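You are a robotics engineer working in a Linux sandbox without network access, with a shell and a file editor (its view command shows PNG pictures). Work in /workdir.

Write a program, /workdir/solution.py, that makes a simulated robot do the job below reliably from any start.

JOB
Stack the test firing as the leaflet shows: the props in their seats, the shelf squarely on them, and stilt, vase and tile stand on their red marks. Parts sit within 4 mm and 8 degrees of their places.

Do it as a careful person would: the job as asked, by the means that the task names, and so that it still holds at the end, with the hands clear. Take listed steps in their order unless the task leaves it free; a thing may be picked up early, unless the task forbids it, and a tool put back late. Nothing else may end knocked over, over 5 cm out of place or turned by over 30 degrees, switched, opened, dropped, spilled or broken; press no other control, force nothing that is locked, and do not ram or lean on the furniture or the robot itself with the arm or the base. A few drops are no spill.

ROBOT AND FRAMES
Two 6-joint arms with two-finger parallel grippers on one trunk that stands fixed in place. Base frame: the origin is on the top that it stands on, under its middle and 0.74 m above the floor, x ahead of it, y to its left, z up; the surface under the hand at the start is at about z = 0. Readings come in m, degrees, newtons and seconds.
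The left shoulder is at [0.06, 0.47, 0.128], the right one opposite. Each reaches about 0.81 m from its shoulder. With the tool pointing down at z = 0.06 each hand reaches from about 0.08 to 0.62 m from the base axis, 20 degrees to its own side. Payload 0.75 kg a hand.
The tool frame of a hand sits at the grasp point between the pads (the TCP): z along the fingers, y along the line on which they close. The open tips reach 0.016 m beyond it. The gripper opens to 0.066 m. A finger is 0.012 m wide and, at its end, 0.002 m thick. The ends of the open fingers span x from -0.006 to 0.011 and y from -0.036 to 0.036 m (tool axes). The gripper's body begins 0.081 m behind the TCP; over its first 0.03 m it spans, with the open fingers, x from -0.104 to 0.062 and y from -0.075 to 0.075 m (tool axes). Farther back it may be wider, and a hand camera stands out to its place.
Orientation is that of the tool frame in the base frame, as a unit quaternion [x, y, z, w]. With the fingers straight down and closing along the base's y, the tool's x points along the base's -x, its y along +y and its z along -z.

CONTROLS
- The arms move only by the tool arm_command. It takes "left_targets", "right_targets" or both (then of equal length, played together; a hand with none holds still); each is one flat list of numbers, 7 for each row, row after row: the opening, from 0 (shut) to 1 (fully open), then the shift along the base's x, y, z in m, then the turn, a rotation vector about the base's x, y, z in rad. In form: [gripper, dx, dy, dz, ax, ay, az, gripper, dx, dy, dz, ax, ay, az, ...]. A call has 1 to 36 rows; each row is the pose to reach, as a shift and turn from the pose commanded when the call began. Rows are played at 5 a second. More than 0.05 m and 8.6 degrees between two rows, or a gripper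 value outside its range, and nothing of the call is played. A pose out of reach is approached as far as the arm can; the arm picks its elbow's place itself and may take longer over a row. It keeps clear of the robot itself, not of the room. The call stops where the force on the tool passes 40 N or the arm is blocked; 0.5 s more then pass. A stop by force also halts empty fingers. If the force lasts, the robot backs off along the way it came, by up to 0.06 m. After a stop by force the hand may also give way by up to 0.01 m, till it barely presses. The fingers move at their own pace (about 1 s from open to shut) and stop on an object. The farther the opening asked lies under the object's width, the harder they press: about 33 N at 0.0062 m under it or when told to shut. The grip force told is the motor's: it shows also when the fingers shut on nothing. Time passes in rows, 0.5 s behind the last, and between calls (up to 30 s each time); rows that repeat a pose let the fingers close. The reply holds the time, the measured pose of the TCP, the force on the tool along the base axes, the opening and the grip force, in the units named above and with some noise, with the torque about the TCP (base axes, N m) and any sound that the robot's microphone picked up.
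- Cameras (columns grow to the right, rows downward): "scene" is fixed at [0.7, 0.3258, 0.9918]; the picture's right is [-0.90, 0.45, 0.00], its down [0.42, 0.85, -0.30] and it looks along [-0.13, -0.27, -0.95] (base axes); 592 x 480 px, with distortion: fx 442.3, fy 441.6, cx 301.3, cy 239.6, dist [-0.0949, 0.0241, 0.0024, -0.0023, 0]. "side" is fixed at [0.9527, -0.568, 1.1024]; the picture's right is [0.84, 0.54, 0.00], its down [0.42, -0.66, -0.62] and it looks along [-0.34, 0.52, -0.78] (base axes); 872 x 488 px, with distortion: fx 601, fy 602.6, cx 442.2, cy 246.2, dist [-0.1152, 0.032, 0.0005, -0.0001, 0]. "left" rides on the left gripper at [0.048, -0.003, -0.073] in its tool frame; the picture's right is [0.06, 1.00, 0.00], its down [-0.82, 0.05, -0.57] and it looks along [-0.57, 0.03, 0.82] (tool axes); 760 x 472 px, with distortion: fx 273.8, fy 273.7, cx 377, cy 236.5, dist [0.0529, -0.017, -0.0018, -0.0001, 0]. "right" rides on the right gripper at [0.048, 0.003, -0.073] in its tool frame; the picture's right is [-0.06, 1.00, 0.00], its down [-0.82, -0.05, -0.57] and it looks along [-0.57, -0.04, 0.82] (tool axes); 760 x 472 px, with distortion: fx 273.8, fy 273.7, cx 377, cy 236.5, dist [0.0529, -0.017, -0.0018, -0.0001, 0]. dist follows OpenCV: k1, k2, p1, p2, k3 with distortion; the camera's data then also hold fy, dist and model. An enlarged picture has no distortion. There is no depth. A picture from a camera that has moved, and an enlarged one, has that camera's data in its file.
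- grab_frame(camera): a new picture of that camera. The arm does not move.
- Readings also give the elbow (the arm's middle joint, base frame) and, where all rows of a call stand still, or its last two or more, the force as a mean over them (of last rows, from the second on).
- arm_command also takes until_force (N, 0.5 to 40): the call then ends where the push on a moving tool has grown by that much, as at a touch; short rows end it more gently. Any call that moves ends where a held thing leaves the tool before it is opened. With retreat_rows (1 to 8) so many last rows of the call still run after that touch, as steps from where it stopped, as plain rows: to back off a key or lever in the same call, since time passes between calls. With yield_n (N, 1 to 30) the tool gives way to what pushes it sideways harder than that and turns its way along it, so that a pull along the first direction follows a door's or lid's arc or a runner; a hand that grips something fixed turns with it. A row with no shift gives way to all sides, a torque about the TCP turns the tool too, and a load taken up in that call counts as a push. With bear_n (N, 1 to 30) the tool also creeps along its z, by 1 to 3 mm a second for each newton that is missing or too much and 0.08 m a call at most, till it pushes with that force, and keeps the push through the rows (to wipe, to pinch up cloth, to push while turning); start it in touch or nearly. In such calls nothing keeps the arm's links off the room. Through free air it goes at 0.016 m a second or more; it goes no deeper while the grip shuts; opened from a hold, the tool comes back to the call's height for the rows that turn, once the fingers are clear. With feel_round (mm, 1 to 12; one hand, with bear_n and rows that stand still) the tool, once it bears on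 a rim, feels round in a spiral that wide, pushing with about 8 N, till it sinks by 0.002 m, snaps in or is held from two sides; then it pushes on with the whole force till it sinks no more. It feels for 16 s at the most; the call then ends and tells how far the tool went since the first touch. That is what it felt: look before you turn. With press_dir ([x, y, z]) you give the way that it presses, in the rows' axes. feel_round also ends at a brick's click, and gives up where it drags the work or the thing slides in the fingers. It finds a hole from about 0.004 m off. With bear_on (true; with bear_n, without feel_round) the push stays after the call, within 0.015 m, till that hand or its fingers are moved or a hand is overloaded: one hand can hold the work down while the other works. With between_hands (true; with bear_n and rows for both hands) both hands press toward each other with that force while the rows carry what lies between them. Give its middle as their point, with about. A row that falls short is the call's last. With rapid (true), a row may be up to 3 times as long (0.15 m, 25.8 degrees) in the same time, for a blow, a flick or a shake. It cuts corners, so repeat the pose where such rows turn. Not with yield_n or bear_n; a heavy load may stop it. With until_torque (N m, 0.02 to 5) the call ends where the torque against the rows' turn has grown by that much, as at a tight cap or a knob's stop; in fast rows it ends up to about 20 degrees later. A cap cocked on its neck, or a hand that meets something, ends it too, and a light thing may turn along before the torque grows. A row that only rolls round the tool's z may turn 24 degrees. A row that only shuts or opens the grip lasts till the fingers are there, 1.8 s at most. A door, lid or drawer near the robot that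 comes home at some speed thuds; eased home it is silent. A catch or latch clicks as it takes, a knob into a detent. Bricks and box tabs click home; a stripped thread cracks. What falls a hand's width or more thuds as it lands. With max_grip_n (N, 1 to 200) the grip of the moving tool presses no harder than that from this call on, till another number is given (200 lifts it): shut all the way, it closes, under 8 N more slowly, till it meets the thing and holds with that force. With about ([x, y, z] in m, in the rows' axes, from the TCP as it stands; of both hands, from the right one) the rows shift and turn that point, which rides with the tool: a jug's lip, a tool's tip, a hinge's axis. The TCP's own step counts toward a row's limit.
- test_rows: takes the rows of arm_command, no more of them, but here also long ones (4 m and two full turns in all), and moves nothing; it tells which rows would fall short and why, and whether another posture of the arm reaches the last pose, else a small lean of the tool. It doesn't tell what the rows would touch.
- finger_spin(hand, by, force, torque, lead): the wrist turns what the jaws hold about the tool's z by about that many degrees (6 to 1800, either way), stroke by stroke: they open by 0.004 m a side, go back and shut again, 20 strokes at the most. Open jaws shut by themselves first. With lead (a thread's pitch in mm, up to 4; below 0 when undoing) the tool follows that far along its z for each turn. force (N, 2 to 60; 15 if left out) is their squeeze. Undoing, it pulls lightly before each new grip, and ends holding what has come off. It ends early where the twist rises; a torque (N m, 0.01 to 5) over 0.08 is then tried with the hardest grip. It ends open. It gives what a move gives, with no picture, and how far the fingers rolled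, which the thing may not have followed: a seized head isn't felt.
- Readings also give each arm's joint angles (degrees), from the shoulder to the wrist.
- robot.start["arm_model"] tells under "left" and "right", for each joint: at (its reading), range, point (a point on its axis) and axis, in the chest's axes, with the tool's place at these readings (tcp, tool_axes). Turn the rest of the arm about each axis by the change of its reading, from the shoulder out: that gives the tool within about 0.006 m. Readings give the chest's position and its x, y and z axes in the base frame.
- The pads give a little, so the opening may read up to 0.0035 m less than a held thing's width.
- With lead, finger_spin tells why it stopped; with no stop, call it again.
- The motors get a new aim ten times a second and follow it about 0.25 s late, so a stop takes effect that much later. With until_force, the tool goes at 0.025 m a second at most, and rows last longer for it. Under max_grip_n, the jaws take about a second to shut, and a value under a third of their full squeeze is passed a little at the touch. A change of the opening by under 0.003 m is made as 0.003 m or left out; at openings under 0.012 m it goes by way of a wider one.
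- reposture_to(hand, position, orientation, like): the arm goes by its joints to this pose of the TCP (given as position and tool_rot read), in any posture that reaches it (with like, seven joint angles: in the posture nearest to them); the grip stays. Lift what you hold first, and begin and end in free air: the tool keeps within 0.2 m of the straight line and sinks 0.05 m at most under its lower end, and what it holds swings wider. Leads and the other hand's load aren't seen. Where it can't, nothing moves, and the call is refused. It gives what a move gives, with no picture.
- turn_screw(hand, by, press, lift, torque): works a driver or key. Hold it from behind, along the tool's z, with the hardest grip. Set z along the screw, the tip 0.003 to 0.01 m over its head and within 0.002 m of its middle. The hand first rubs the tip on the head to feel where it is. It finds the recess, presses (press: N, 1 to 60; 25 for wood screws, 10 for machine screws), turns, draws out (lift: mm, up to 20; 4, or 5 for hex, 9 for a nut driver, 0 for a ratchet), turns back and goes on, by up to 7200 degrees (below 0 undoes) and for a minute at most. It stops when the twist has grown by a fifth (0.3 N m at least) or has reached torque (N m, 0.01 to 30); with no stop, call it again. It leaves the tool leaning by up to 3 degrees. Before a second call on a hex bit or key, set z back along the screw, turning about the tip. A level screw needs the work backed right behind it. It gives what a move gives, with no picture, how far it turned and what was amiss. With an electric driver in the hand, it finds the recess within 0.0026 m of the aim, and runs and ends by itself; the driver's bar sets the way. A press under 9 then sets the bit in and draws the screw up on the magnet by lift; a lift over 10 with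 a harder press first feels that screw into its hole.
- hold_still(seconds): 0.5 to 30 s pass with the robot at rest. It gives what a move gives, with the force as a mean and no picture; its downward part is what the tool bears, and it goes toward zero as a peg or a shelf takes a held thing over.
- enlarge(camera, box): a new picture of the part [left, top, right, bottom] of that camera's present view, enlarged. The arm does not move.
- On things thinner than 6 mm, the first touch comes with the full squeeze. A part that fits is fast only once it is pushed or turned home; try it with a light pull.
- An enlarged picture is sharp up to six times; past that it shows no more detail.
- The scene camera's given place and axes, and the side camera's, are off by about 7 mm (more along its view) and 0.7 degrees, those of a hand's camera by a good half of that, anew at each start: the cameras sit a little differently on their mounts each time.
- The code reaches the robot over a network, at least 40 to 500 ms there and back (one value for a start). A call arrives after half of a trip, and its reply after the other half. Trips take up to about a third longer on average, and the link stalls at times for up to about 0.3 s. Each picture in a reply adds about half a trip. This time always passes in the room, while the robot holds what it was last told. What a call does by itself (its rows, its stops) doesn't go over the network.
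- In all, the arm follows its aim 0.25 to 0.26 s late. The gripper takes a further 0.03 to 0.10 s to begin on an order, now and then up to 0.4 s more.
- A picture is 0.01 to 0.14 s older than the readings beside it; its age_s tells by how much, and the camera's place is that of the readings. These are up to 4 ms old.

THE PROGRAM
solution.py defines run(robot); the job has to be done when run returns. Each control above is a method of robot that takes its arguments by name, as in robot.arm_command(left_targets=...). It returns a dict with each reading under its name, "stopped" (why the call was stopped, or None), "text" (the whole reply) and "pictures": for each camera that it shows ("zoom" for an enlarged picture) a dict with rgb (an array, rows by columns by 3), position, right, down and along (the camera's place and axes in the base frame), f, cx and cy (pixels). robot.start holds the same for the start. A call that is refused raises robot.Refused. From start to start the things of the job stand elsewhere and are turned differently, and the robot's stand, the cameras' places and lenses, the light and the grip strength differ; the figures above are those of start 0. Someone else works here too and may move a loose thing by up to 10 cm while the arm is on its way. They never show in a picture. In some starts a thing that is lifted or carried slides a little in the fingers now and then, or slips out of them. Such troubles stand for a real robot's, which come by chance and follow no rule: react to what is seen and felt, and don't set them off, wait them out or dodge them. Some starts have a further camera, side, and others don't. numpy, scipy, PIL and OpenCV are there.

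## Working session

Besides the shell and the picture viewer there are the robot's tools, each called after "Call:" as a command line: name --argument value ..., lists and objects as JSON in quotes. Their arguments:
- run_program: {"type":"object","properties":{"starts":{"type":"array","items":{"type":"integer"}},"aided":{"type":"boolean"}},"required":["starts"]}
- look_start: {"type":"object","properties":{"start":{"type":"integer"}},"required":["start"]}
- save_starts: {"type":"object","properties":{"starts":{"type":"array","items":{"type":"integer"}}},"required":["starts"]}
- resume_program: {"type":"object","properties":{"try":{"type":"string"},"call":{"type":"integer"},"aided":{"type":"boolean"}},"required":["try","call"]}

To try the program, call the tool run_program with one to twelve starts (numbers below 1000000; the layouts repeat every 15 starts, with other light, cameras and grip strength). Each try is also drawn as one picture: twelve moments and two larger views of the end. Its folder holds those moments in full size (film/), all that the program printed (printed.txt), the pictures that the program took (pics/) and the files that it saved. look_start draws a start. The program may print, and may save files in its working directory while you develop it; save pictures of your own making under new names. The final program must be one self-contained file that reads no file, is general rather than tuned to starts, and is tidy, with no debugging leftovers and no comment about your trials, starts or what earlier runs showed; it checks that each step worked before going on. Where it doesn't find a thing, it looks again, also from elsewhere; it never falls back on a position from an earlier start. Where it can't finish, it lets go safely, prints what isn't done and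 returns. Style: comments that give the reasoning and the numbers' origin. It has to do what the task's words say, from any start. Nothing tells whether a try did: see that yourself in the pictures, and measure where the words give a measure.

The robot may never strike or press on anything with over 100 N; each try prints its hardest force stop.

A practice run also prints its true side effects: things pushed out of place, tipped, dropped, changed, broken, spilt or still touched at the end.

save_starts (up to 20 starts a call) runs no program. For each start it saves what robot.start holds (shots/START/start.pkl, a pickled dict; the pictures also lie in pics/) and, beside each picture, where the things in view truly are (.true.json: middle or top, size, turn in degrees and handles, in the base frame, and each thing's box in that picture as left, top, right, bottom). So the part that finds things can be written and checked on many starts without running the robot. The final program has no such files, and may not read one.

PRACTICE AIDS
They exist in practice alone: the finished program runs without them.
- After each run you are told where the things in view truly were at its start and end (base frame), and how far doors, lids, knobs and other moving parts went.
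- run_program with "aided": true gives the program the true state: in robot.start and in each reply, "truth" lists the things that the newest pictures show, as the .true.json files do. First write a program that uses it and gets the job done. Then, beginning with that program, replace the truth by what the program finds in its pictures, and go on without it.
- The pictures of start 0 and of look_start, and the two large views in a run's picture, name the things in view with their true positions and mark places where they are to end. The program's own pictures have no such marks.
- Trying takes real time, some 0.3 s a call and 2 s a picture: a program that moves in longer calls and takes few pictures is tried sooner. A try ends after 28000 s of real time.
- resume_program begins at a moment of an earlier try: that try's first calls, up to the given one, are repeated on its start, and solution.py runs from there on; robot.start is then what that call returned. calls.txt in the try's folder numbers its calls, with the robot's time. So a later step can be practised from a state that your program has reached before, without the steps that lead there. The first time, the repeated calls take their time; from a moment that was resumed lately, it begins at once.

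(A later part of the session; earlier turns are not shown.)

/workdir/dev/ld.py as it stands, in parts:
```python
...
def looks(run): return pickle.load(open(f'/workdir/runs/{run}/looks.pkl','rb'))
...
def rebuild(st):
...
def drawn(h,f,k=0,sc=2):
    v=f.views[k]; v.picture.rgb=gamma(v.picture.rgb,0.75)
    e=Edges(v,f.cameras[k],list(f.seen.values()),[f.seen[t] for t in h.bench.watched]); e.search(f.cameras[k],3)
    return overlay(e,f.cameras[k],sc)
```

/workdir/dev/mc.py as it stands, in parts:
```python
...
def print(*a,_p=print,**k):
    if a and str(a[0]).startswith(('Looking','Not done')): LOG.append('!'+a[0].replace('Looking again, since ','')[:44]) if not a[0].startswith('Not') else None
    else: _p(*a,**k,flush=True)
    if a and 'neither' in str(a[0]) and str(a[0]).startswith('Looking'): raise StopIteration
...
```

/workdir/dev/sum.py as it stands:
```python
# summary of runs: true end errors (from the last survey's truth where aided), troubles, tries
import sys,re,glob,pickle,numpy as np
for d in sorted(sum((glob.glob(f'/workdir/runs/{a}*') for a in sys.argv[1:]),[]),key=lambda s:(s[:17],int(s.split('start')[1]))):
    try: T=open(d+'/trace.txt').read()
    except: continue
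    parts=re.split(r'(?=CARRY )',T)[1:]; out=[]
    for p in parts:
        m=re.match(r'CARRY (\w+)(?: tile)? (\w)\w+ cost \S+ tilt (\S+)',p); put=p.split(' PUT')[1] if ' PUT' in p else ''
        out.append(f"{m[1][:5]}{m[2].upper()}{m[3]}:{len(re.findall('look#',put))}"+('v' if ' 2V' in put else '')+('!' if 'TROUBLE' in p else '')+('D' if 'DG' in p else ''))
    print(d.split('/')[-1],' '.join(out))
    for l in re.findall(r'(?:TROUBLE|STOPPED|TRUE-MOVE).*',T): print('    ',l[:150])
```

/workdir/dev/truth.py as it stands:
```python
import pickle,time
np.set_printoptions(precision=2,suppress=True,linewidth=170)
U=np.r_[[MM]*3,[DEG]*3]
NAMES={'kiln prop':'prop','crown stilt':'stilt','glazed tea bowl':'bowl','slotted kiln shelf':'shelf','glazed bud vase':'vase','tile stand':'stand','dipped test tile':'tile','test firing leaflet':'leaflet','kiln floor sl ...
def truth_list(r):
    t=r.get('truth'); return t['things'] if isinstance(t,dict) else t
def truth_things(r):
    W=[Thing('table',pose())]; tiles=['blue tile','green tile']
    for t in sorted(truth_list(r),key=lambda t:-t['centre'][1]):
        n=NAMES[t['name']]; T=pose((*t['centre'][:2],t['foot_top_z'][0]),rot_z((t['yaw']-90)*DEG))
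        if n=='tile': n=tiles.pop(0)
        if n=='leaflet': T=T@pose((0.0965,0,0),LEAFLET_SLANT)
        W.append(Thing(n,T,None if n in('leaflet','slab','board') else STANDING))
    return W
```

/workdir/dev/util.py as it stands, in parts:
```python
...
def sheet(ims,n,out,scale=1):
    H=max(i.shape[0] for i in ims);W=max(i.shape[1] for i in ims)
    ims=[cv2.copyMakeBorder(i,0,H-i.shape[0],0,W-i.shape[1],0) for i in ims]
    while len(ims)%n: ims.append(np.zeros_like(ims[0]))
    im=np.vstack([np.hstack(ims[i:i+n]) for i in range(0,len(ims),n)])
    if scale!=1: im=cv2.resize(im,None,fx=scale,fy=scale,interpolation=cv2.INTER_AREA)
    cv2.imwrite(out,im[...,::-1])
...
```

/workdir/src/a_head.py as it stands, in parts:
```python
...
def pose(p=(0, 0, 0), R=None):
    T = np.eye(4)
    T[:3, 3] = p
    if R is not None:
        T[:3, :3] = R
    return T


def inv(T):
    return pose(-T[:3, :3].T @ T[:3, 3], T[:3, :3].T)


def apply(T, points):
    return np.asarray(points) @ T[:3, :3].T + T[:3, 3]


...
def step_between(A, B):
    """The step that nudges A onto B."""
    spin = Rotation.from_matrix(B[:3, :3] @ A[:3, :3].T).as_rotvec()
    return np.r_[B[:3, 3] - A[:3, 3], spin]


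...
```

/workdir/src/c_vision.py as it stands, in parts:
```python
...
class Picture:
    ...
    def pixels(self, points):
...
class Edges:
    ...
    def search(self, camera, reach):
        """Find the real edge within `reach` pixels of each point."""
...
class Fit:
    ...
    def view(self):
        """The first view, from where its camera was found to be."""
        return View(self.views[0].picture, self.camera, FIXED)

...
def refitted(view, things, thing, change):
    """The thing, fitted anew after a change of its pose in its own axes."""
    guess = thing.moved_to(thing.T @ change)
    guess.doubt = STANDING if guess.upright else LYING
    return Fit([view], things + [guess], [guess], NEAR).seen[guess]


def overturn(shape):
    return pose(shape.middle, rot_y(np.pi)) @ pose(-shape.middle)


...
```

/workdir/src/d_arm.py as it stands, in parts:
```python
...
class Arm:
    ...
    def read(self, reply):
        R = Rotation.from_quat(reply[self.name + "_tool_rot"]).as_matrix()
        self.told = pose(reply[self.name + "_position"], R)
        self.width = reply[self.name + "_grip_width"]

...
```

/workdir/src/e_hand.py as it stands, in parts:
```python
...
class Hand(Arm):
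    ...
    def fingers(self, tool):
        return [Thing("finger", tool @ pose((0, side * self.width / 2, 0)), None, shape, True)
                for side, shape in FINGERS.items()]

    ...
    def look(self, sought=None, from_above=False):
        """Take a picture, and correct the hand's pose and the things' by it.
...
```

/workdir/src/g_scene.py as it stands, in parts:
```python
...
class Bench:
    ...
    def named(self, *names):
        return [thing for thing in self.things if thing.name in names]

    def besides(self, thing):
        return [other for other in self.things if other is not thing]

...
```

```bash
cd /workdir; python dev/sum.py 052 | cut -c1-200; grep -B6 -A6 "TROUBLE the left camera" runs/052_start131/trace.txt | cut -c1-200; awk '/CARRY stand/{f=1} f' runs/052_start127/trace.txt | grep -E "CARRY|SURVEY|TROUBLE|look" | cut -c1-170 | head -50
```

```text
052_start84 stiltL0:4v bowlL0:4v propL50:6v propR30:7vD propR30:5 shelfL0:4v vaseR40:6v standR50:4v greenL30:6vD blueR60:6v
052_start123 stiltL0:6v bowlL-10:4v propR20:4 propL-10:5 propR30:5v propR30:5v shelfL10:4v vaseR40:6v standR50:4v greenL30:5 blueR60:6v
052_start124 stiltL0:5v bowlL-10:4 propR20:4 propL-10:5v propR30:5v propR30:6 shelfL-10:4v vaseR40:0! vaseR30:4v standR50:6v greenL30:5 blueR60:5v
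     TROUBLE the vase is not where it was
052_start125 stiltL0:4 bowlL-10:4v propR20:4v propL-10:7v propR30:5v propR30:5v shelfL10:4v vaseR40:6v standR50:4v greenL30:5v blueR60:5v
052_start126 stiltL0:4 bowlL10:4v propR20:4 propL0:5 propR30:5 propR30:5D shelfL10:6v vaseR40:4v standR50:4v greenL30:5 blueR50:7v
052_start127 stiltL0:0! shelfL0:6v stiltL0:8D bowlL0:4 propR20:4D propL0:5D propR30:5 propR30:8D shelfL0:4v vaseR40:4v standR50:1! standR-135:4vD standR-60:0! standR60:0! standR-60:5vD greenR70:5v blu
     TROUBLE the stilt is not where it was
     STOPPED time: 818.8
     TROUBLE the right arm stopped: stopped in row 6 (right hand): the held thing left the tool; the commanded pose is now the measured one
     TROUBLE the stand lies otherwise than it seemed
     TROUBLE the stand lies otherwise than it seemed
052_start128 stiltL0:5 bowlL-10:7v propR20:8v propL-10:6v propR30:5v propR30:5 shelfL10:4v vaseR40:5v standR50:6v greenR70:5v blueR60:5v
052_start129 stiltL0:5v stiltL0:4 bowlL0:6v propL50:5v propR30:5v propR30:6v shelfL0:4v vaseR40:4v standR50:4v greenL30:5v blueR60:5v
052_start130 stiltL-20:4v bowlL-20:5v propR-10:6v propL20:5 propR-10:7v propR-10:5 shelfL30:6vD vaseR-20:4v standR-30:4v greenR40:8 blueR-30:10
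052_start131 stiltL0:4v bowlL0:0! bowlL10:6v propR20:4v propL10:5 propR30:5v propR30:5v shelfL0:4v vaseR40:4v standR50:4v greenL30:5v blueR60:8v
     TROUBLE the left camera does not show what was expected
052_start132 stiltL0:8 bowlL10:5v propR20:4v propL10:5 propR30:5v propR30:5 shelfL10:5v vaseR40:6v standR50:4v greenL30:5 blueR60:1v! blueR60:8v
     TROUBLE the vase is not where it was
052_start133 stiltL0:4v bowlL0:4v propL50:7vD propR30:5vD propR30:6v shelfL10:4v vaseR40:4v standR50:6v greenR70:5v blueR60:12v
SURVEY#1 cpu 1 z4 missing [] new [] stilt[17.7  0.8]
CARRY bowl left cost 0.0 tilt 0 w 57 call 64 t 149
  fingers 66 -> 65.8 moved [-0.7   0.1  -0.5  -0.   -0.    0.23] F [2.4 0.8 2.6]
  travel left [13.08 29.77 69.28  3.33 80.8  15.77] miss [-1.06 -1.16 -2.44 -0.11  0.01 -0.01] w 65.8 F [-8.2  2.7 -0.2]
  look#14 t162 l sh 0.98 corr [-0.37  0.76  0.33 -0.1  -0.03  0.11] cpu 0.2 | bowl 141 1.00    
  travel left [13.23 31.26 72.33  3.23 76.32 15.83] miss [-0.8  -0.09 -0.57 -0.15 -0.02  0.19] w 65.8 F [ 1.  -0.3  2.4]
TROUBLE the left camera does not show what was expected
  look#15 t166 l sh 0.00 corr [0. 0. 0. 0. 0. 0.] cpu 4.0 | bowl 141 1.00    
  travel left [-17.74 -18.34 107.16   0.    91.18 -17.74] miss [-0.7  -0.9   1.6  -0.11 -0.34  0.69] w 65.8 F [ 4.5 -0.6  1.5]
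SURVEY#2 cpu 1 z7 missing [] new ['bowl'] stilt[17.7  0.8]
CARRY bowl left cost 0.0 tilt 10 w 57 call 79 t 177
  fingers 66 -> 65.8 moved [-0.9   0.2  -0.4  -0.    0.11 -0.  ] F [2.8 0.1 1.2]
  travel left [21.43 26.4  75.5   0.95 68.24 14.78] miss [ 2.01 -0.67 -1.62  0.04  0.13 -0.19] w 65.8 F [-3.   2.3  0.1]
CARRY stand right cost 3.9 tilt 50 w 26 call 386 t 790
  look#88 t802 r sh 0.93 corr [-1.12  0.24 -0.33 -0.07  0.2   0.19] cpu 0.3 | stand 100 0.99    
  look#89 t805 r sh 0.93 corr [ 0.24 -1.06  0.14  0.09  0.03  0.11] cpu 0.3 | stand 87 0.97    
  look#90 t808 r sh 0.85 corr [ 0.25  0.05 -0.23 -0.07 -0.01  0.01] cpu 0.4 | stand 82 0.72    
  look#91 t813 r sh 0.83 corr [0.26 0.12 0.17 0.03 0.02 0.05] cpu 0.4 | stand 67 0.70    
TROUBLE the right arm stopped: stopped in row 6 (right hand): the held thing left the tool; the commanded pose is now the measured one
SURVEY#11 cpu 12 z8 missing [] new ['stand'] vase[-35.7   0.5] prop[ 42.1 -62.5] prop[42.4 61.7] prop[-46.6  -0.5] shelf[0.5 0.4] bowl[18.7 -0.6] stilt[18.3  0.1]
  look#92 t854 r sh 0.93 corr [-0.35  0.18  0.56  0.1  -0.16  0.07] cpu 0.4 | stand 67 0.70    LOW stand:73:0.44
CARRY stand right cost 5.0 tilt -135 w 18 call 425 t 862
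  look#93 t923 r sh 0.96 corr [-0.01  0.02 -0.35 -0.09  0.01 -0.19] cpu 0.2 | stand 68 0.93    
  look#94 t926 r sh 0.80 corr [-0.17  0.42  0.31  0.01 -0.05  0.03] cpu 0.4 | stand 97 0.93    
  look#95 t932 r sh 0.89 corr [-0.1   0.15  0.52 -0.05 -0.16  0.02] cpu 0.2 | stand 119 0.89    
  look#96 t937 r sh 0.87 corr [-0.24  0.1  -0.05  0.    0.02  0.02] cpu 0.2 | stand 107 0.79    
  look#97 t955 r sh 0.97 2V 34 0.76 corr [ 0.46 -0.71 -0.42  0.08  0.49 -0.3 ] cpu 1.0 | stand 104 0.99   DG [ 1.5 -0.2  3.3 -0.3  2.6  0.5] 
  look#98 t959 r sh 0.97 2V 33 0.64 corr [ 0.28 -0.15  0.14  0.01  0.07 -0.  ] cpu 0.7 | stand 104 0.91    
  look#99 t962 r sh 0.98 2V 36 0.61 corr [-0.08  0.2  -0.29 -0.05  0.04 -0.01] cpu 0.8 | stand 105 0.98    
  look#100 t968 r sh 0.83 corr [-0.49 -0.12 -0.32 -0.1   0.19  0.1 ] cpu 0.1 | stand 97 1.00    LOW slab:28:0.36
SURVEY#12 cpu 0 z1 missing [] new [] vase[-35.7   0.6] prop[ 42.1 -62.5] prop[42.4 61.7] prop[-46.6  -0.5] shelf[0.5 0.4] bowl[18.7 -0.6] stilt[18.3  0.1]
CARRY stand right cost 0.8 tilt -60 w 26 call 455 t 980
  look#101 t990 r sh 0.83 corr [-0.51  0.52  0.02  0.06  0.08  0.21] cpu 0.3 | stand 135 0.61    
  look#102 t993 r sh 0.83 corr [-0.04 -0.43  0.05 -0.06  0.02  0.03] cpu 0.5 | stand 147 0.61    
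TROUBLE the stand lies otherwise than it seemed
SURVEY#13 cpu 0 z1 missing [] new [] vase[-35.7   0.5] prop[ 42.1 -62.5] prop[42.4 61.7] prop[-46.6  -0.5] shelf[0.5 0.4] bowl[18.7 -0.6] stilt[18.3  0.1]
  look#103 t1008 r sh 0.96 corr [-0.23  0.64  1.62  0.18 -0.15  0.04] cpu 0.4 | stand 35 1.00    
CARRY stand right cost 1.0 tilt 60 w 26 call 467 t 1014
  look#104 t1026 r sh 0.95 corr [-0.01 -0.48  0.19  0.16  0.27 -0.14] cpu 0.2 | stand 50 0.90    
  look#105 t1029 r sh 0.95 corr [ 0.09  0.09 -0.11 -0.03  0.   -0.02] cpu 0.2 | stand 72 0.89    
  look#106 t1032 r sh 0.95 corr [-0.09  0.09  0.2  -0.06  0.03  0.17] cpu 0.2 | stand 68 0.90    
TROUBLE the stand lies otherwise than it seemed
SURVEY#14 cpu 0 z1 missing [] new [] vase[-35.7   0.5] prop[ 42.1 -62.5] prop[42.4 61.7] prop[-46.6  -0.5] shelf[0.5 0.4] bowl[18.7 -0.6] stilt[18.3  0.1]
  look#107 t1053 r sh 0.96 corr [-0.29  0.34  1.44  0.11 -0.19  0.01] cpu 0.4 | stand 40 0.90    
CARRY stand right cost 1.0 tilt -60 w 26 call 485 t 1059
  look#108 t1070 r sh 0.95 corr [ 0.52 -0.14  0.03 -0.1  -0.07  0.16] cpu 0.2 | stand 144 0.90    
  look#109 t1072 r sh 0.96 corr [-0.15  0.14  0.15  0.01 -0.07 -0.07] cpu 0.1 | stand 168 0.93    
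  look#110 t1077 r sh 0.99 corr [ 0.14 -0.27 -0.1  -0.04  0.01  0.03] cpu 0.2 | stand 153 0.98    
  look#111 t1090 r sh 0.77 1V corr [ 0.69  0.06 -0.14 -0.11 -0.23 -0.35] cpu 3.3 | stand 153 0.38    LOW stand:153:0.38
  look#112 t1096 r sh 0.85 2V 147 0.96 corr [-0.14  0.04  0.02  0.   -0.02 -0.06] cpu 2.6 | stand 153 0.99   DG [ 9.7 -0.  12.2  0.2 -0.9  0.2] 
  look#113 t1103 r sh 0.88 2V 146 0.99 corr [-0.26  0.13  0.22 -0.03 -0.1   0.06] cpu 1.4 | stand 150 0.99    
  look#114 t1107 r sh 0.88 2V 144 0.92 corr [ 0.17  0.29 -0.02  0.04  0.07 -0.08] cpu 2.2 | stand 152 0.83    
  look#115 t1115 r sh 0.87 corr [ 0.1  -0.28  0.34 -0.01 -0.02 -0.06] cpu 0.3 | stand 128 0.81    
SURVEY#15 cpu 0 z1 missing [] new [] vase[-35.6   0.6] prop[ 42.1 -62.5] prop[42.4 61.7] prop[-46.6  -0.5] shelf[0.7 0.4] bowl[18.7 -0.6] stilt[18.3  0.1] stand[39.5  0.3
CARRY green tile right cost 4.5 tilt 70 w 7 call 516 t 1126
  look#116 t1139 r sh 0.91 corr [-0.93  0.15 -0.22  0.09 -0.01  0.22] cpu 0.2 | green tile 41 0.95    
  look#117 t1142 r sh 0.89 corr [-0.41 -0.38 -0.28  0.08  0.09  0.1 ] cpu 0.3 | green tile 53 0.83    
  look#118 t1145 r sh 0.88 corr [-0.23 -0.06  0.29  0.04  0.03  0.07] cpu 0.2 | green tile 63 0.89    
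  look#119 t1150 r sh 0.86 corr [-0.22 -0.3  -0.1  -0.04  0.05 -0.  ] cpu 0.2 | green tile 44 0.82    
  look#120 t1160 r sh 0.87 2V 35 1.00 corr [ 0.44  1.41 -0.79  0.06 -0.27 -0.11] cpu 0.5 | green tile 64 0.89    
  look#121 t1163 r sh 0.75 2V 35 0.69 corr [-0.11  0.05  0.14  0.    0.01  0.04] cpu 2.6 | green tile 64 0.94    
  look#122 t1170 r sh 0.88 1V corr [-0.05 -0.56  0.88 -0.03 -0.01  0.1 ] cpu 3.3 | green tile 49 0.90    
  look#123 t1176 r sh 0.88 1V corr [-0.58  0.34  0.3  -0.01 -0.    0.08] cpu 3.3 | green tile 38 0.95    
```

```bash
cd /workdir; export OMP_NUM_THREADS=1; python - <<'EOF'
import glob,re
for d in sorted(sum((glob.glob(f'/workdir/runs/{a}_*') for a in ('037','039','042','044','046','050','052')),[])):
    try: T=open(d+'/trace.txt').read()
    except: continue
    for p in re.split(r'(?=CARRY )',T)[1:]:
        m=re.search(r'TROUBLE (.*(left the tool|between the fingers).*)',p)
        if m: print(d.split('/')[-1],p.split('\n')[0][:50],'|',m[1][:60],'| looks in put',len(re.findall('look#',p.split(' PUT')[1].split('TROUBLE')[0])) if ' PUT' in p else None)
EOF
grep -B8 -A14 "TROUBLE the vase" runs/052_start132/trace.txt | grep -E "look|SURVEY|TROUBLE|CARRY" | cut -c1-200;  grep -A40 "TROUBLE the vase" runs/052_start132/trace.txt | grep SURVEY | cut -c1-200
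cat > dev/t96.py <<'EOF'
exec(open('/workdir/dev/ld.py').read()); ims=[]
L=looks('052_start127')
for k in (100,101,102,104,106,108):
    h=rebuild(L[k]); s=h.bench.named('stand')[0]; T0=s.T.copy(); f=h.look(s); others=h.bench.besides(s)+h.fingers(h.tool)
    this,other=(refitted(f.view,others,s,T) for T in (pose(),overturn(s.shape)))
    print(k,s.points,'%.2f'%s.share,s.T[:3,2],s.middle*1000,step_between(T0,s.T)/U,'this',this.points,'%.2f'%this.share,'other',other.points,'%.2f'%other.share)
    x,y=f.view.picture.pixels(apply(inv(f.camera),s.middle)).astype(int)
    ims.append(drawn(h,f,0,2)[max(2*y-220,0):max(2*y-220,0)+440,max(2*x-220,0):2*x+220])
sheet(ims,3,'/workdir/v/a.png')
EOF
python dev/t96.py
```

```text
039_start67 CARRY stand right cost 3.8 tilt 50 w 26 call 320 t | the right arm stopped: stopped in row 9 (right hand): the he | looks in put 0
042_start84 CARRY shelf left cost 0.0 tilt 0 w 24 call 232 t 5 | the left arm stopped: stopped in row 16 (left hand): the hel | looks in put 0
046_start106 CARRY prop left cost 0.1 tilt -10 w 25 call 136 t  | the left arm stopped: stopped in row 6 (left hand): the held | looks in put 0
046_start99 CARRY stilt left cost 2.3 tilt 0 w 42 call 31 t 74 | the left arm stopped: stopped in row 8 (left hand): the held | looks in put None
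050_start117 CARRY stand right cost 4.0 tilt 50 w 26 call 320 t | the right arm stopped: stopped in row 6 (right hand): the he | looks in put 0
050_start84 CARRY stand right cost 4.4 tilt 50 w 26 call 279 t | the right arm stopped: stopped in row 10 (right hand): the h | looks in put 0
052_start127 CARRY stand right cost 3.9 tilt 50 w 26 call 386 t | the right arm stopped: stopped in row 6 (right hand): the he | looks in put 0
  look#96 t703 r sh 0.83 corr [ 0.28 -0.18 -0.15 -0.07 -0.04  0.03] cpu 0.4 | blue tile 42 0.81    
  look#97 t711 r sh 0.71 2V 34 1.00 corr [-0.27  1.26  0.45  0.12 -0.2   0.08] cpu 3.0 | blue tile 57 0.89    LOW vase:127:0.24
TROUBLE the vase is not where it was
  look#98 t722 r sh 0.85 2V 43 0.93 corr [ 1.54 -1.46  0.27 -0.02 -0.02 -0.32] cpu 0.8 | blue tile 61 0.92    
  look#99 t724 r sh 0.81 2V 43 0.91 corr [ 0.39  0.03 -0.28 -0.04  0.06 -0.02] cpu 0.6 | blue tile 60 0.90    
  look#100 t728 r sh 0.81 2V 43 0.93 corr [ 0.27  0.24  0.12  0.01 -0.   -0.01] cpu 0.8 | blue tile 61 0.89    
  look#101 t733 r sh 0.84 2V 26 0.96 corr [ 0.09 -0.26  0.48  0.01 -0.06 -0.01] cpu 0.7 | blue tile 48 0.96    
  look#102 t735 r sh 0.82 2V 24 0.96 corr [ 0.07 -0.22  0.06 -0.02 -0.01  0.01] cpu 0.8 | blue tile 47 0.91    
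SURVEY#11 cpu 0 z1 missing [] new [] vase[-36.1  -1.7] prop[41.4 61.2] prop[ 41.8 -61.9] prop[-47.2  -0. ] shelf[ 0.7 -0.6] bowl[18.4 -2. ] green[40.7 17.7] stand[41.   0.2] stilt[18.9 -1.1]
100 97 0.99 [-0.01 -1.   -0.  ] [ 387.11 -199.05   48.56] [-1.26  0.26 -0.37  0.16 -0.46 -0.37] this 97 0.99 other 97 0.99
101 134 0.60 [ 0.01 -1.   -0.01] [ 387.45 -197.67   48.93] [ 0.01  0.14  0.14  0.8  -0.07  0.48] this 135 0.60 other 83 0.99
102 149 0.59 [ 0.01 -1.    0.01] [ 387.37 -197.99   49.64] [-0.13 -0.18  0.46 -1.08 -0.12  0.39] this 149 0.58 other 91 0.98
104 50 0.90 [-0.01  1.    0.  ] [ 387.31 -198.69   48.56] [-0.1  -0.65  0.18  0.49  0.37  0.09] this 50 0.88 other 50 0.88
106 68 0.79 [-0.  1. -0.] [ 386.88 -198.75   48.74] [-0.15 -0.18 -0.13 -0.08  0.08 -0.15] this 68 0.84 other 69 0.81
108 143 0.84 [-0.01  1.    0.  ] [ 387.76 -199.42   48.62] [ 0.17 -1.39  0.16  0.75  0.05 -0.11] this 144 0.87 other 88 0.91
```

View /workdir/v/a.png

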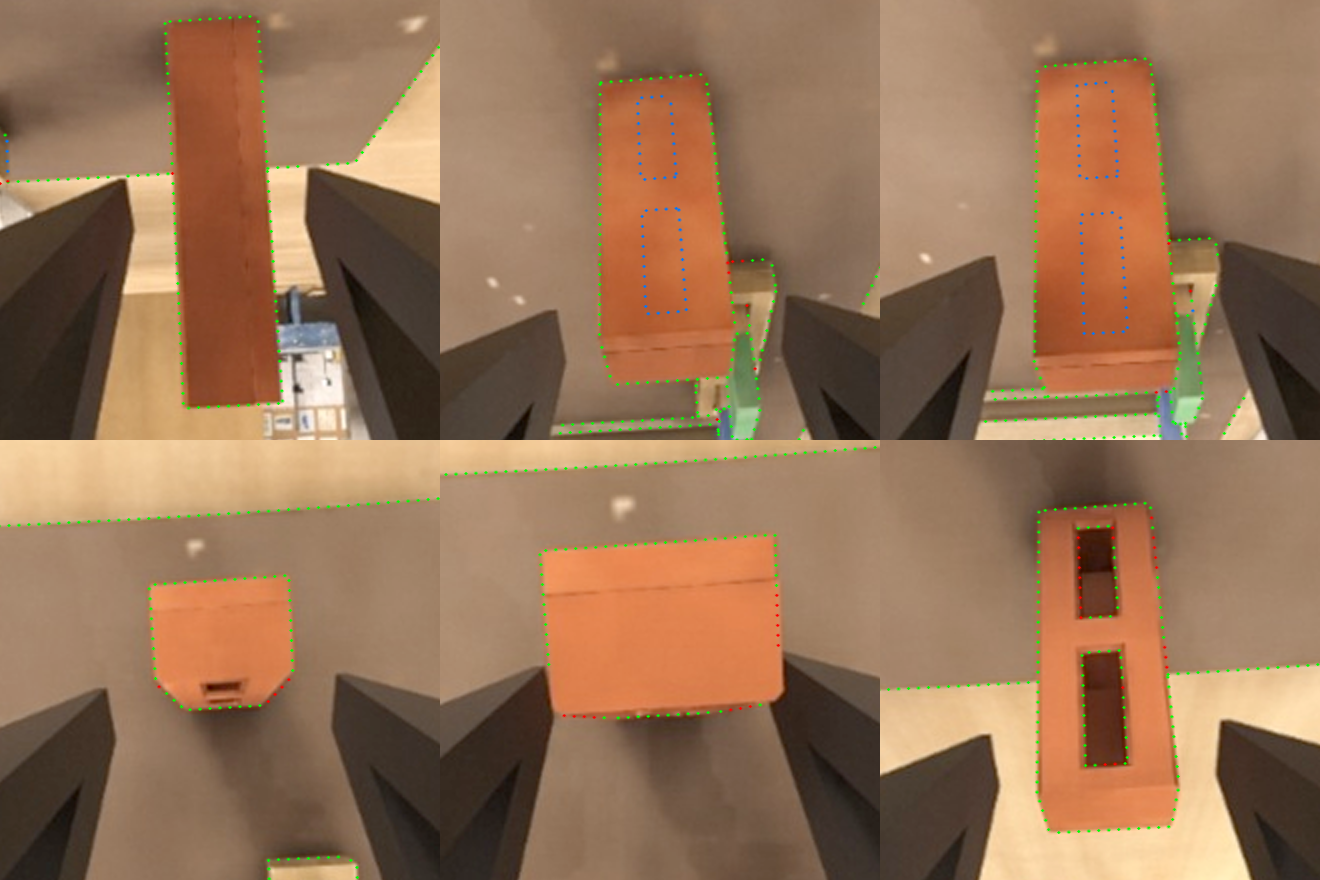

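```bash
cd /workdir; wc src/*.py; diff -rq src bak/src_052; cat dev/mk.sh; cat src/a_head.py
```

```text
   105    406   2690 src/a_head.py
   326   1919  14534 src/b_shapes.py
   417   2807  22185 src/c_vision.py
   173   1094   8423 src/d_arm.py
   318   2161  16833 src/e_hand.py
   175   1316   8743 src/f_plan.py
   327   2134  17525 src/g_scene.py
   465   2525  22006 src/h_job.py
  2306  14362 112939 total
#!/bin/bash
# mk.sh extra files...: solution.py = src + extras
cd /workdir; cat src/*.py "$@" > solution.py; python -c "import ast;ast.parse(open('/workdir/solution.py').read())"
"""Stack the test firing as its leaflet shows.

The leaflet's order is: stilt on the slab's red ring, bowl on the stilt, three
props in their seats, shelf on the props, vase on the shelf's red ring, stand on
its red oblong, and the two tiles in the stand.

The arms are soft and their readings are off by degrees, while seats and slots
leave about a millimetre. So every move is steered by the hand's own camera,
which sees fingers, part and target in one picture.
"""
import collections
import contextlib
import functools
import itertools
import operator

import cv2
import numpy as np
from scipy.linalg import block_diag
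from scipy.ndimage import uniform_filter1d
from scipy.spatial.transform import Rotation

MM = 1e-3
DEG = np.pi / 180
UP = np.array([0.0, 0.0, 1.0])


class Trouble(Exception):
    """A step did not go as planned, and the robot has to look again."""


# ---------------------------------------------------------------------------
# Poses are 4 x 4 matrices, in metres. A step is a shift and a rotation vector.
# ---------------------------------------------------------------------------
def pose(p=(0, 0, 0), R=None):
    T = np.eye(4)
    T[:3, 3] = p
    if R is not None:
        T[:3, :3] = R
    return T


def inv(T):
    return pose(-T[:3, :3].T @ T[:3, 3], T[:3, :3].T)


def apply(T, points):
    return np.asarray(points) @ T[:3, :3].T + T[:3, 3]


def turn(rotvec):
    return Rotation.from_rotvec(rotvec).as_matrix()


def rot_y(a):
    c, s = np.cos(a), np.sin(a)
    return np.array([[c, 0, s], [0, 1, 0], [-s, 0, c]])


def rot_z(a):
    c, s = np.cos(a), np.sin(a)
    return np.array([[c, -s, 0], [s, c, 0], [0, 0, 1]])


def nudged(T, step):
    """T shifted by step[:3] and turned about its own origin by step[3:]."""
    return pose(T[:3, 3] + step[:3], turn(step[3:]) @ T[:3, :3])


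def step_between(A, B):
    """The step that nudges A onto B."""
    spin = Rotation.from_matrix(B[:3, :3] @ A[:3, :3].T).as_rotvec()
    return np.r_[B[:3, 3] - A[:3, 3], spin]


def shifted(T, shift):
    return pose(T[:3, 3] + shift, T[:3, :3])


def spun(T, angle):
    """T turned about the vertical through its origin."""
    return pose(T[:3, 3], rot_z(angle) @ T[:3, :3])


def yaw_of(T):
    return np.arctan2(T[1, 0] - T[0, 1], T[0, 0] + T[1, 1])


def lean_of(T):
    return np.arccos(np.clip(T[2, 2], -1, 1))


def wrap(a, period=2 * np.pi):
    return (a + period / 2) % period - period / 2


def norm(v):
    return np.linalg.norm(v, axis=-1)


def doubt(across, up, lean, yaw):
    """The covariance of a step, from standard deviations in mm and degrees."""
    return np.diag([across * MM] * 2 + [up * MM] + [lean * DEG] * 2 + [yaw * DEG]) ** 2
```

```bash
cd /workdir; cat src/h_job.py
```

```text
# ---------------------------------------------------------------------------
# Carrying a part from one place to another.
# ---------------------------------------------------------------------------
LET_GO = doubt(2, 1.5, 2.5, 2.5)  # how far a part may move as the fingers open
LEVEL = np.array([1, 1, 0, 1, 1, 1])  # leaves the height out of a step
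SHALLOW = 6 * MM  # a recess less deep than this is within the doubt of a seen height
RIM_ASIDE = 7 * MM  # well beyond the 2 mm from which a prop's bevel leads it in
# If a part misses its recess though it looks well aimed, the aim itself is a little off.
WAYS_ASIDE = np.array([(0, 1), (0, -1), (1, 0), (-1, 0)])
ASIDES = np.r_[np.zeros((3, 2)), 1.2 * WAYS_ASIDE, 2.2 * WAYS_ASIDE] * MM


def rested(thing, goal):
    """The thing's pose at the goal's height and lean, turned as near to it as looks the same."""
    period = thing.shape.period
    off = wrap(yaw_of(thing.T @ inv(goal)), period) if period else 0
    return pose((*thing.p[:2], goal[2, 3]), rot_z(off) @ goal[:3, :3])


class Carry:
    """One part's trip in one hand. Goals are functions, as they move with what is seen.

    A wary carry is given up as soon as any other part is missed at its place.
    """

    def __init__(self, trip, wary):
        self.trip, self.wary = trip, wary
        self.hand, self.thing, self.grip = trip.hand, trip.thing, trip.grip
        self.bench, self.start = self.hand.bench, trip.thing.T

    def run(self, goal, proper=None):
        """Carry the part to its goal, or failing that, back to where it was."""
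        def as_held(place):
            return place and (lambda: place() @ self.trip.put @ inv(self.trip.take))

        try:
            self.take()
            self.put(as_held(goal), as_held(proper))
        except Trouble:
            self.hand.failures[self.grip.key] += 1
            if not (self.hand.held or self.wary and self.thing.upright):
                self.bench.doubtful.add(self.thing.name)
            self.give_back()
            raise

    @property
    def gripping(self):
        # The pads give, and a round part that has slid is held short of its widest.
        return 0.75 * self.grip.width - 1.5 * MM < self.hand.width < self.grip.width + 3 * MM

    def check_grip(self):
        if not self.gripping:
            raise Trouble(f"the {self.thing.name} is not between the fingers")

    def check_others(self):
        for other in self.bench.named(*PARTS):
            if self.wary and other.gone and not (other.rides or self.bench.covered(other)):
                raise Trouble(f"the {other.name} is not where it was")

    # -- Taking -------------------------------------------------------------
    def take(self):
        hand, thing, grip = self.hand, self.thing, self.grip

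        def target(back):
            return backed(thing.T @ self.trip.take @ grip.T, back)

        def look():
            view = hand.look(thing).view
            others = self.bench.besides(thing) + hand.fingers(hand.tool)
            thing.T = right_way_round(view, others, thing).T
            stands = thing.upright and not thing.moved_to(self.start).fallen
            if not stands and size_of(step_between(self.start, thing.T)) > 7 * MM:
                raise Trouble(f"the {thing.name} lies otherwise than it seemed")
            if not thing.in_sight:
                raise Trouble(f"the {thing.name} is not where it was")
            self.check_others()

        hand.set_fingers(grip.opening)
        near = hand.joints_for(target(STAND_OFF))
        if hand.safe_lift(near) > 15 * MM:
            hand.travel(hand.raised(near, hand.safe_lift(near)))
            hand.look()
            self.check_others()
        hand.travel(hand.joints_for(target(STAND_OFF)))
        look()
        if strain(hand, [target(0), shifted(target(0), HOVER * UP)]) == np.inf:
            raise Trouble(f"the {thing.name} is farther off than the {hand.name} arm reckoned")
        hand.close_in(target(STAND_OFF), 3 * MM)
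        way_back = hand.tool
        try:
            hand.close_in(target(12 * MM), 2 * MM)
            look()
            hand.close_in(target(0), 1.2 * MM)
            hand.set_fingers(0)
            self.check_grip()
            # The fingers have centred it. It still rests on its top, which fixes its pose best.
            across = hand.tool[:3, 1] * (1, 1, 0)
            thing.T = shifted(thing.T, across * (across @ (hand.tool - target(0))[:3, 3]))
            look()
        except Trouble:
            hand.set_fingers(grip.opening)
            hand.slide(way_back)
            raise
        self.start = thing.T
        hand.hold(thing)
        hand.slide(shifted(hand.tool, HOVER * UP))
        self.check_grip()

    # -- Putting ------------------------------------------------------------
    def over(self, goal, height):
        """The tool's pose that holds the part at a height over a goal."""
        return shifted(goal(), height * UP) @ inv(self.hand.grasp)

    def miss(self, goal):
        """Look, and tell how far the held part is from a goal."""
        self.check_grip()
        self.hand.look(from_above=True)
        self.check_others()
        return step_between(goal(), self.thing.T)

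    def lower(self, goal, aim, enough, aside=(0, 0)):
        """Go down toward a height. Press on while the part is too high and still yields."""
        hand, heights = self.hand, []
        hand.slide(shifted(self.over(goal, aim), (*aside, 0)), 4 * MM, free=False)
        for count in range(3):
            heights.append((hand.tool @ hand.grasp)[2, 3] - goal()[2, 3])
            if heights[-1] < enough or count == 2 and heights[-2] - heights[-1] < 0.5 * MM:
                return
            hand.press(2.5 * MM)

    def line_up(self, goal, depth):
        """Hover well aimed. Each try ends with a way down, so the joints' friction is alike."""
        for _ in range(6):
            self.hand.slide(self.over(goal, depth + 7 * MM))
            if size_of(self.miss(goal) * LEVEL) < 1.5 * MM:
                return
            self.hand.slide(self.over(goal, depth + 15 * MM))
        raise Trouble(f"the {self.thing.name} cannot be lined up with its place")

    def touch_down(self, goal, depth):
        """Lower the part again and again, till it is seen to be at its place or in its recess.

        A prop that is let go on the rim of its seat falls over, and its height is
        seen too roughly to tell. So it first touches the rim on purpose, and counts
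        as seated only when both it and the hand have come clearly lower than there.
        """
        hand, lead, shallow = self.hand, np.zeros(2), 0 < depth < SHALLOW
        aim = -2.5 * MM if depth < SHALLOW else depth - 4 * MM

        def touch(enough, aside):
            self.lower(goal, aim, enough, aside)
            return self.miss(goal), np.array([hand.tool[2, 3], self.thing.p[2]])

        for count, aside in enumerate(ASIDES * (depth > 0)):
            if shallow and count % 4 == 0:
                _, on_rim = touch(np.inf, RIM_ASIDE * hand.tool[:2, 1])
                hand.slide(self.over(goal, depth + 15 * MM))
            self.line_up(goal, depth)
            miss, heights = touch(max(aim, 0) + 1 * MM, aside + lead)
            if shallow:
                done = miss[2] < 0.6 * depth < (on_rim - heights).min()
            elif depth:
                done = miss[2] < depth - 3 * MM
            else:
                done = miss[2] < 3 * MM and size_of(miss * LEVEL) < (1.3 + 0.3 * count) * MM
            if done:
                return
            lead -= np.clip(0.5 * (miss[:2] - aside), -1 * MM, 1 * MM)
            hand.slide(self.over(goal, depth + 15 * MM))
        raise Trouble(f"the {self.thing.name} does not go to its place")

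    def put(self, goal, proper=None):
        """Set the part at a goal. A bearer that gives way is led back to the `proper` one."""
        hand, depth = self.hand, self.bench.depth_at(goal(), self.thing)
        hand.travel(hand.joints_for(self.over(goal, max(HOVER, depth + 15 * MM))))
        self.miss(goal)
        self.touch_down(goal, depth)
        for _ in range(4 * int(depth >= SHALLOW)):
            # A tile hangs just over its slot's floor, so that it cannot press the stand fast.
            self.lower(proper or goal, 2 * MM, 4.5 * MM)
            self.miss(goal)
            if not proper or norm(step_between(goal(), proper())[:2]) < 1.4 * MM:
                break
        self.let_go(goal())

    def let_go(self, goal):
        hand, thing = self.hand, self.thing
        hand.set_fingers(self.grip.opening)
        hand.hold(None)
        thing.T, thing.doubt = rested(thing, goal), LET_GO
        try:
            hand.slide(backed(hand.tool, STAND_OFF))
            hand.look(thing)
        finally:
            thing.T = rested(thing, goal)
            thing.doubt = STANDING if thing.upright else LYING

    def give_back(self):
        """Free the hand: put the part back, or at least down. One that fell is sought anew."""
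        hand, self.wary = self.hand, False
        for _ in range(2):
            with contextlib.suppress(Trouble):
                if hand.held and self.gripping:
                    hand.slide(shifted(hand.tool, HOVER * UP))
                    self.put(lambda: self.start)
        if hand.held:
            with contextlib.suppress(Trouble):
                if hand.width > 2 * MM:
                    hand.sink_till_touch()
            hand.hold(None)
            self.bench.things.remove(self.thing)
            self.bench.doubtful.add(self.thing.name)
            hand.set_fingers(self.grip.opening)
            hand.slide(backed(hand.tool, STAND_OFF))


# ---------------------------------------------------------------------------
# The job.
# ---------------------------------------------------------------------------
Step = collections.namedtuple("Step", "name bearer place")
# The seat that lies across the bowl from the props is filled first, while the
# other two still leave room for the hand; the same goes for the farther slot.
STEPS = [Step("stilt", "slab", STILT_MARK),
         Step("bowl", "stilt", BOWL_REST),
         *[Step("prop", "slab", SEATS[k]) for k in (2, 0, 1)],
         Step("shelf", "slab", SHELF_REST),
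         Step("vase", "shelf", VASE_MARK),
         Step("stand", "shelf", STAND_MARK),
         *[Step(name, "stand", SLOTS[name]) for name in ("green tile", "blue tile")]]
STEP_OF = {step.name: step for step in STEPS}
# The task allows 4 mm and 8 degrees; the pictures may err by a quarter of that.
ALLOWED, AIMED_AT = (4 * MM, 8 * DEG), (2.8 * MM, 6 * DEG)
RELAY_COST = 1.0  # of putting a part down on its way, on top of the two trips
EASY_REACH = 0.55  # from the shoulder, at which a hand can lean all ways
MOST_TRIES = 10  # at any one step
# Points on the board to look at (mm; y toward the hand's own side).
FIRST_SIGHTS = [(-10, 40), (10, 170), (40, 100)]
MORE_SIGHTS = [(-70, 250), (70, 250), (70, 60), (-70, 60)]


class Job:
    def __init__(self, robot):
        self.bench = Bench(robot)
        self.hands = [Hand(robot, name, self.bench) for name in ("left", "right")]
        self.unprepared, self.tries = list(self.hands), collections.Counter()

    def run(self):
        """Look at everything, do the first step that is not done, and so on."""
        step = None
        while self.tries[step] < MOST_TRIES:
            try:
                step = None
                self.take_stock()
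                step = next(iter(self.steps_left()), None)
                if not step:
                    return
                self.do(step)
            except Trouble as trouble:
                print(f"Looking again, since {trouble}.")
            self.tries[step] += 1
        with contextlib.suppress(Trouble):
            self.take_stock()
        for step in self.steps_left():
            print(f"Not done: the {step.name} on the {step.bearer}.")

    # -- What is done -------------------------------------------------------
    def goal(self, step):
        """A step's place on its bearer. So that errors do not add up from tier to tier,
        it makes up for half of the bearer's own; a slot leaves no play for that."""
        bearer = self.bench.named(step.bearer)[0]
        goal = at(bearer, step.place)
        if step.bearer in ("slab", "stand"):
            return goal
        error = (bearer.p - self.goal(STEP_OF[step.bearer])[:3, 3]) * LEVEL[:3]
        return shifted(goal, np.clip(-error / 2, -1 * MM, 1 * MM))

    def at_goal(self, step, tolerance=ALLOWED):
        """The part that sits at a step's goal, if there is one."""
        for part in self.bench.named(step.name) if self.bench.named(step.bearer) else []:
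            goal = self.goal(step)
            askew = abs(step_between(goal, rested(part, goal))[5])
            if part.upright and norm(part.p - goal[:3, 3]) < tolerance[0] and askew < tolerance[1]:
                return part
        return None

    def steps_left(self):
        """A step is held to the stricter limit at first, and till the next one is done."""
        return [step for step, later in itertools.zip_longest(STEPS, STEPS[1:])
                for settled in [self.tries[step] >= 4 or later and self.at_goal(later)]
                if not self.at_goal(step, ALLOWED if settled else AIMED_AT)]

    # -- Looking ------------------------------------------------------------
    def take_stock(self):
        for hand in self.hands:
            if norm(hand.q - hand.home) > 0.1:
                hand.travel(hand.home)
        self.bench.survey()
        while self.unprepared:
            hand = self.unprepared[0]
            hand.settle_aim()
            hand.find_mount()
            self.look_round(hand, FIRST_SIGHTS)
            self.unprepared.remove(hand)
        placed = [self.at_goal(step) for step in STEPS]
        for part in self.bench.named(*self.bench.doubtful):
            if part not in placed:
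                self.inspect(part)
        self.bench.doubtful &= set(self.bench.missing)

    def inspect(self, part):
        """A part may fit one picture in more than one way, so a hand takes a second."""
        bench = self.bench
        for hand in sorted(self.hands, key=lambda hand: norm(part.p - hand.shoulder)):
            q = lookout(hand, part.middle, bench.things)
            if q is not None:
                hand.travel(q)
                second = hand.look().view._replace(cov=doubt(0.7, 0.7, 0.05, 0.05))
                hand.travel(hand.home)
                bench.things.remove(part)
                return bench.search(part.name, bench.wide_view, second, [part.T])

    def look_round(self, hand, sights):
        """From well above, a hand learns its errors and looks for missing parts."""
        bench = self.bench
        for x, y in sights:
            point = at(bench.named("board")[0], (x, -hand.side * y, TOPS["board"]))[:3, 3]
            q = lookout(hand, point, bench.things)
            if q is None:
                continue
            hand.travel(q)
            if hand.mount_share < CLEAR_MATCH:
                hand.find_mount()
            view = hand.look().view
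            for name in bench.missing:
                bench.search(name, lambda point: view if shows(view, point) else None)
        hand.travel(hand.home)

    def parts_for(self, step):
        """The parts that a step can use, sought with the hands' cameras too if need be."""
        placed = [self.at_goal(other) for other in STEPS if other != step]
        for hand in [None, *self.hands]:
            if hand:
                self.look_round(hand, MORE_SIGHTS)
            parts = [part for part in self.bench.named(step.name) if part not in placed]
            if parts:
                return parts
        self.clear_shelf_away()
        raise Trouble(f"the {step.name} is nowhere in sight")

    def clear_shelf_away(self):
        """A shelf that has fallen may hide other parts, so it goes back on its rests."""
        for shelf in self.bench.named("shelf"):
            if all(norm(shelf.p - T[:3, 3]) > 10 * MM for T in self.bench.sites("shelf")):
                _, trip, spot = self.put_by(shelf, self.bench.spots_for(shelf))
                if trip and trip.hand:
                    Carry(trip, wary=False).run(lambda: spot)

    # -- Doing --------------------------------------------------------------
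    def do(self, step):
        """Make one trip toward a step: clear the way, bring the part nearer, or put it in place."""
        bench, goal = self.bench, self.goal(step)
        cost, part, trip, spot = self.best_plan(step, goal)
        below = [self.at_goal(earlier) for earlier in STEPS[:STEPS.index(step)]]
        loose = [other for other in bench.named(*PARTS) if other not in below]
        first = first_to_move(part, [part.T, goal], loose)
        if first is part and cost > HARD_TRIP:
            first = self.crowding(part, goal, loose)
        if first is not part:
            cost, trip, spot = self.put_by(first, self.spots_aside(first, [part.T, goal]))
        if first.fallen and cost > HARD_TRIP:
            cost, trip, spot = min((cost, trip, spot), self.pick_up(first), key=cheapest)
        if cost == np.inf:
            raise Trouble(f"neither hand can move the {first.name} as needed")

        def proper():
            stand = self.goal(STEP_OF["stand"])
            return pose(apply(stand, np.array(step.place) * MM), self.goal(step)[:3, :3])

        carry = Carry(trip, wary=not self.tries[step])
        if spot is not None:
            carry.run(lambda: spot)
        else:
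            carry.run(lambda: self.goal(step), proper if step.name in SLOTS else None)

    def best_plan(self, step, goal):
        """(cost, part, trip, spot) of the easiest way to a goal; with no spot, it is one trip."""
        bench, hands, parts = self.bench, self.hands, self.parts_for(step)
        trip = min((best_trip(hands, part, part.T, goal, bench.besides(part)) for part in parts),
                   key=cheapest)
        cost, part, spot = trip.cost, trip.thing, None
        # A prop's seat leaves the least room for error, so there a hard trip is avoided sooner.
        hard = RELAY_COST if step.name == "prop" else HARD_TRIP
        for near in sorted(parts, key=lambda part: (part.fallen, norm(part.p - goal[:3, 3]))):
            if cost > hard:
                spots, hard = bench.spots_for(near, "board", "slab"), HARD_TRIP
                relay = best_relay(hands, near, spots, lambda _: goal, bench.besides(near))
                if not part or relay[0] + RELAY_COST < cost:
                    (cost, trip, spot), part = relay, near
        return cost, part, trip, spot

    def put_by(self, part, spots):
        return best_relay(self.hands, part, spots, None, self.bench.besides(part))

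    def pick_up(self, part):
        """(cost, trip, spot) to stand a fallen part up, or to lay it where that is easier."""
        others, ways = self.bench.besides(part), lying(part.name)

        def laid(way, top, *yaws):
            """Poses well within an arm's reach; at 90 degrees, its top is toward that side."""
            return [spun(T, -hand.side * yaw * DEG) @ way
                    for T in free_spots(part.shape.radius, self.bench.named(top), others)
                    for hand in self.hands for yaw in yaws
                    if norm(T[:2, 3] - hand.shoulder[:2]) < EASY_REACH]

        plans = [self.put_by(part, self.bench.spots_for(part, "board", "slab"))]
        # A hand turns a part by some 90 degrees, so one that is upside down takes two trips.
        # Both lean the hand across its arm, which slants in at about 45 degrees.
        for top in [] if part.on_its_side else ["slab", "board"]:
            plans.append(best_relay(self.hands, part, laid(ways[0], top, 45, 225),
                                    lambda T: T @ inv(ways[0]), others))
        plan = min(plans, key=cheapest)
        for way, yaw in itertools.product(ways, (90, 0, 180, -90)):
            if plan[0] == np.inf:
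                plan = self.put_by(part, laid(way, "board", yaw))
        return plan

    def crowding(self, part, goal, loose):
        """The loose neighbour that leaves the hand too little room; if none does, the part."""
        def cost(T, *without):
            others = [other for other in self.bench.besides(part) if other not in without]
            return best_trip(self.hands, part, T, T, others).cost

        for T in (part.T, goal):
            now, skin = cost(T), apply(T, part.shape.skin)
            gaps = {other: clearance(skin, 0, [other], 80 * MM) for other in loose}
            for other in sorted(gaps, key=gaps.get) if now > EASY_TRIP else []:
                if (other is not part and gaps[other] < 80 * MM
                        and self.spots_aside(other, [part.T, goal])
                        and cost(T, other) + 2 * RELAY_COST < now):
                    return other
        return part

    def spots_aside(self, part, poses):
        """The spots that take a part farthest from some poses; a hand's width is enough."""
        def away(T):
            return min(part.shape.radius + 0.08, *(norm((T - other)[:2, 3]) for other in poses))

        spots = self.bench.spots_for(part, "board")
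        least = max([away(part.T) + 5 * MM] + [away(T) - 10 * MM for T in spots])
        return [T for T in spots if away(T) >= least]


def first_to_move(part, poses, loose):
    """The part itself, or the topmost loose one that keeps it from leaving or taking the poses."""
    room = np.vstack([apply(shifted(T, lift * UP), part.shape.skin)
                      for T in poses for lift in (3 * MM, HOVER)])
    for other in sorted(loose, key=lambda other: -other.middle[2]):
        if other is not part and clearance(room, 0, [other]) < 0:
            higher = [thing for thing in loose if thing.middle[2] > other.middle[2]]
            return first_to_move(other, [other.T], higher)
    return part


def run(robot):
    Job(robot).run()
```

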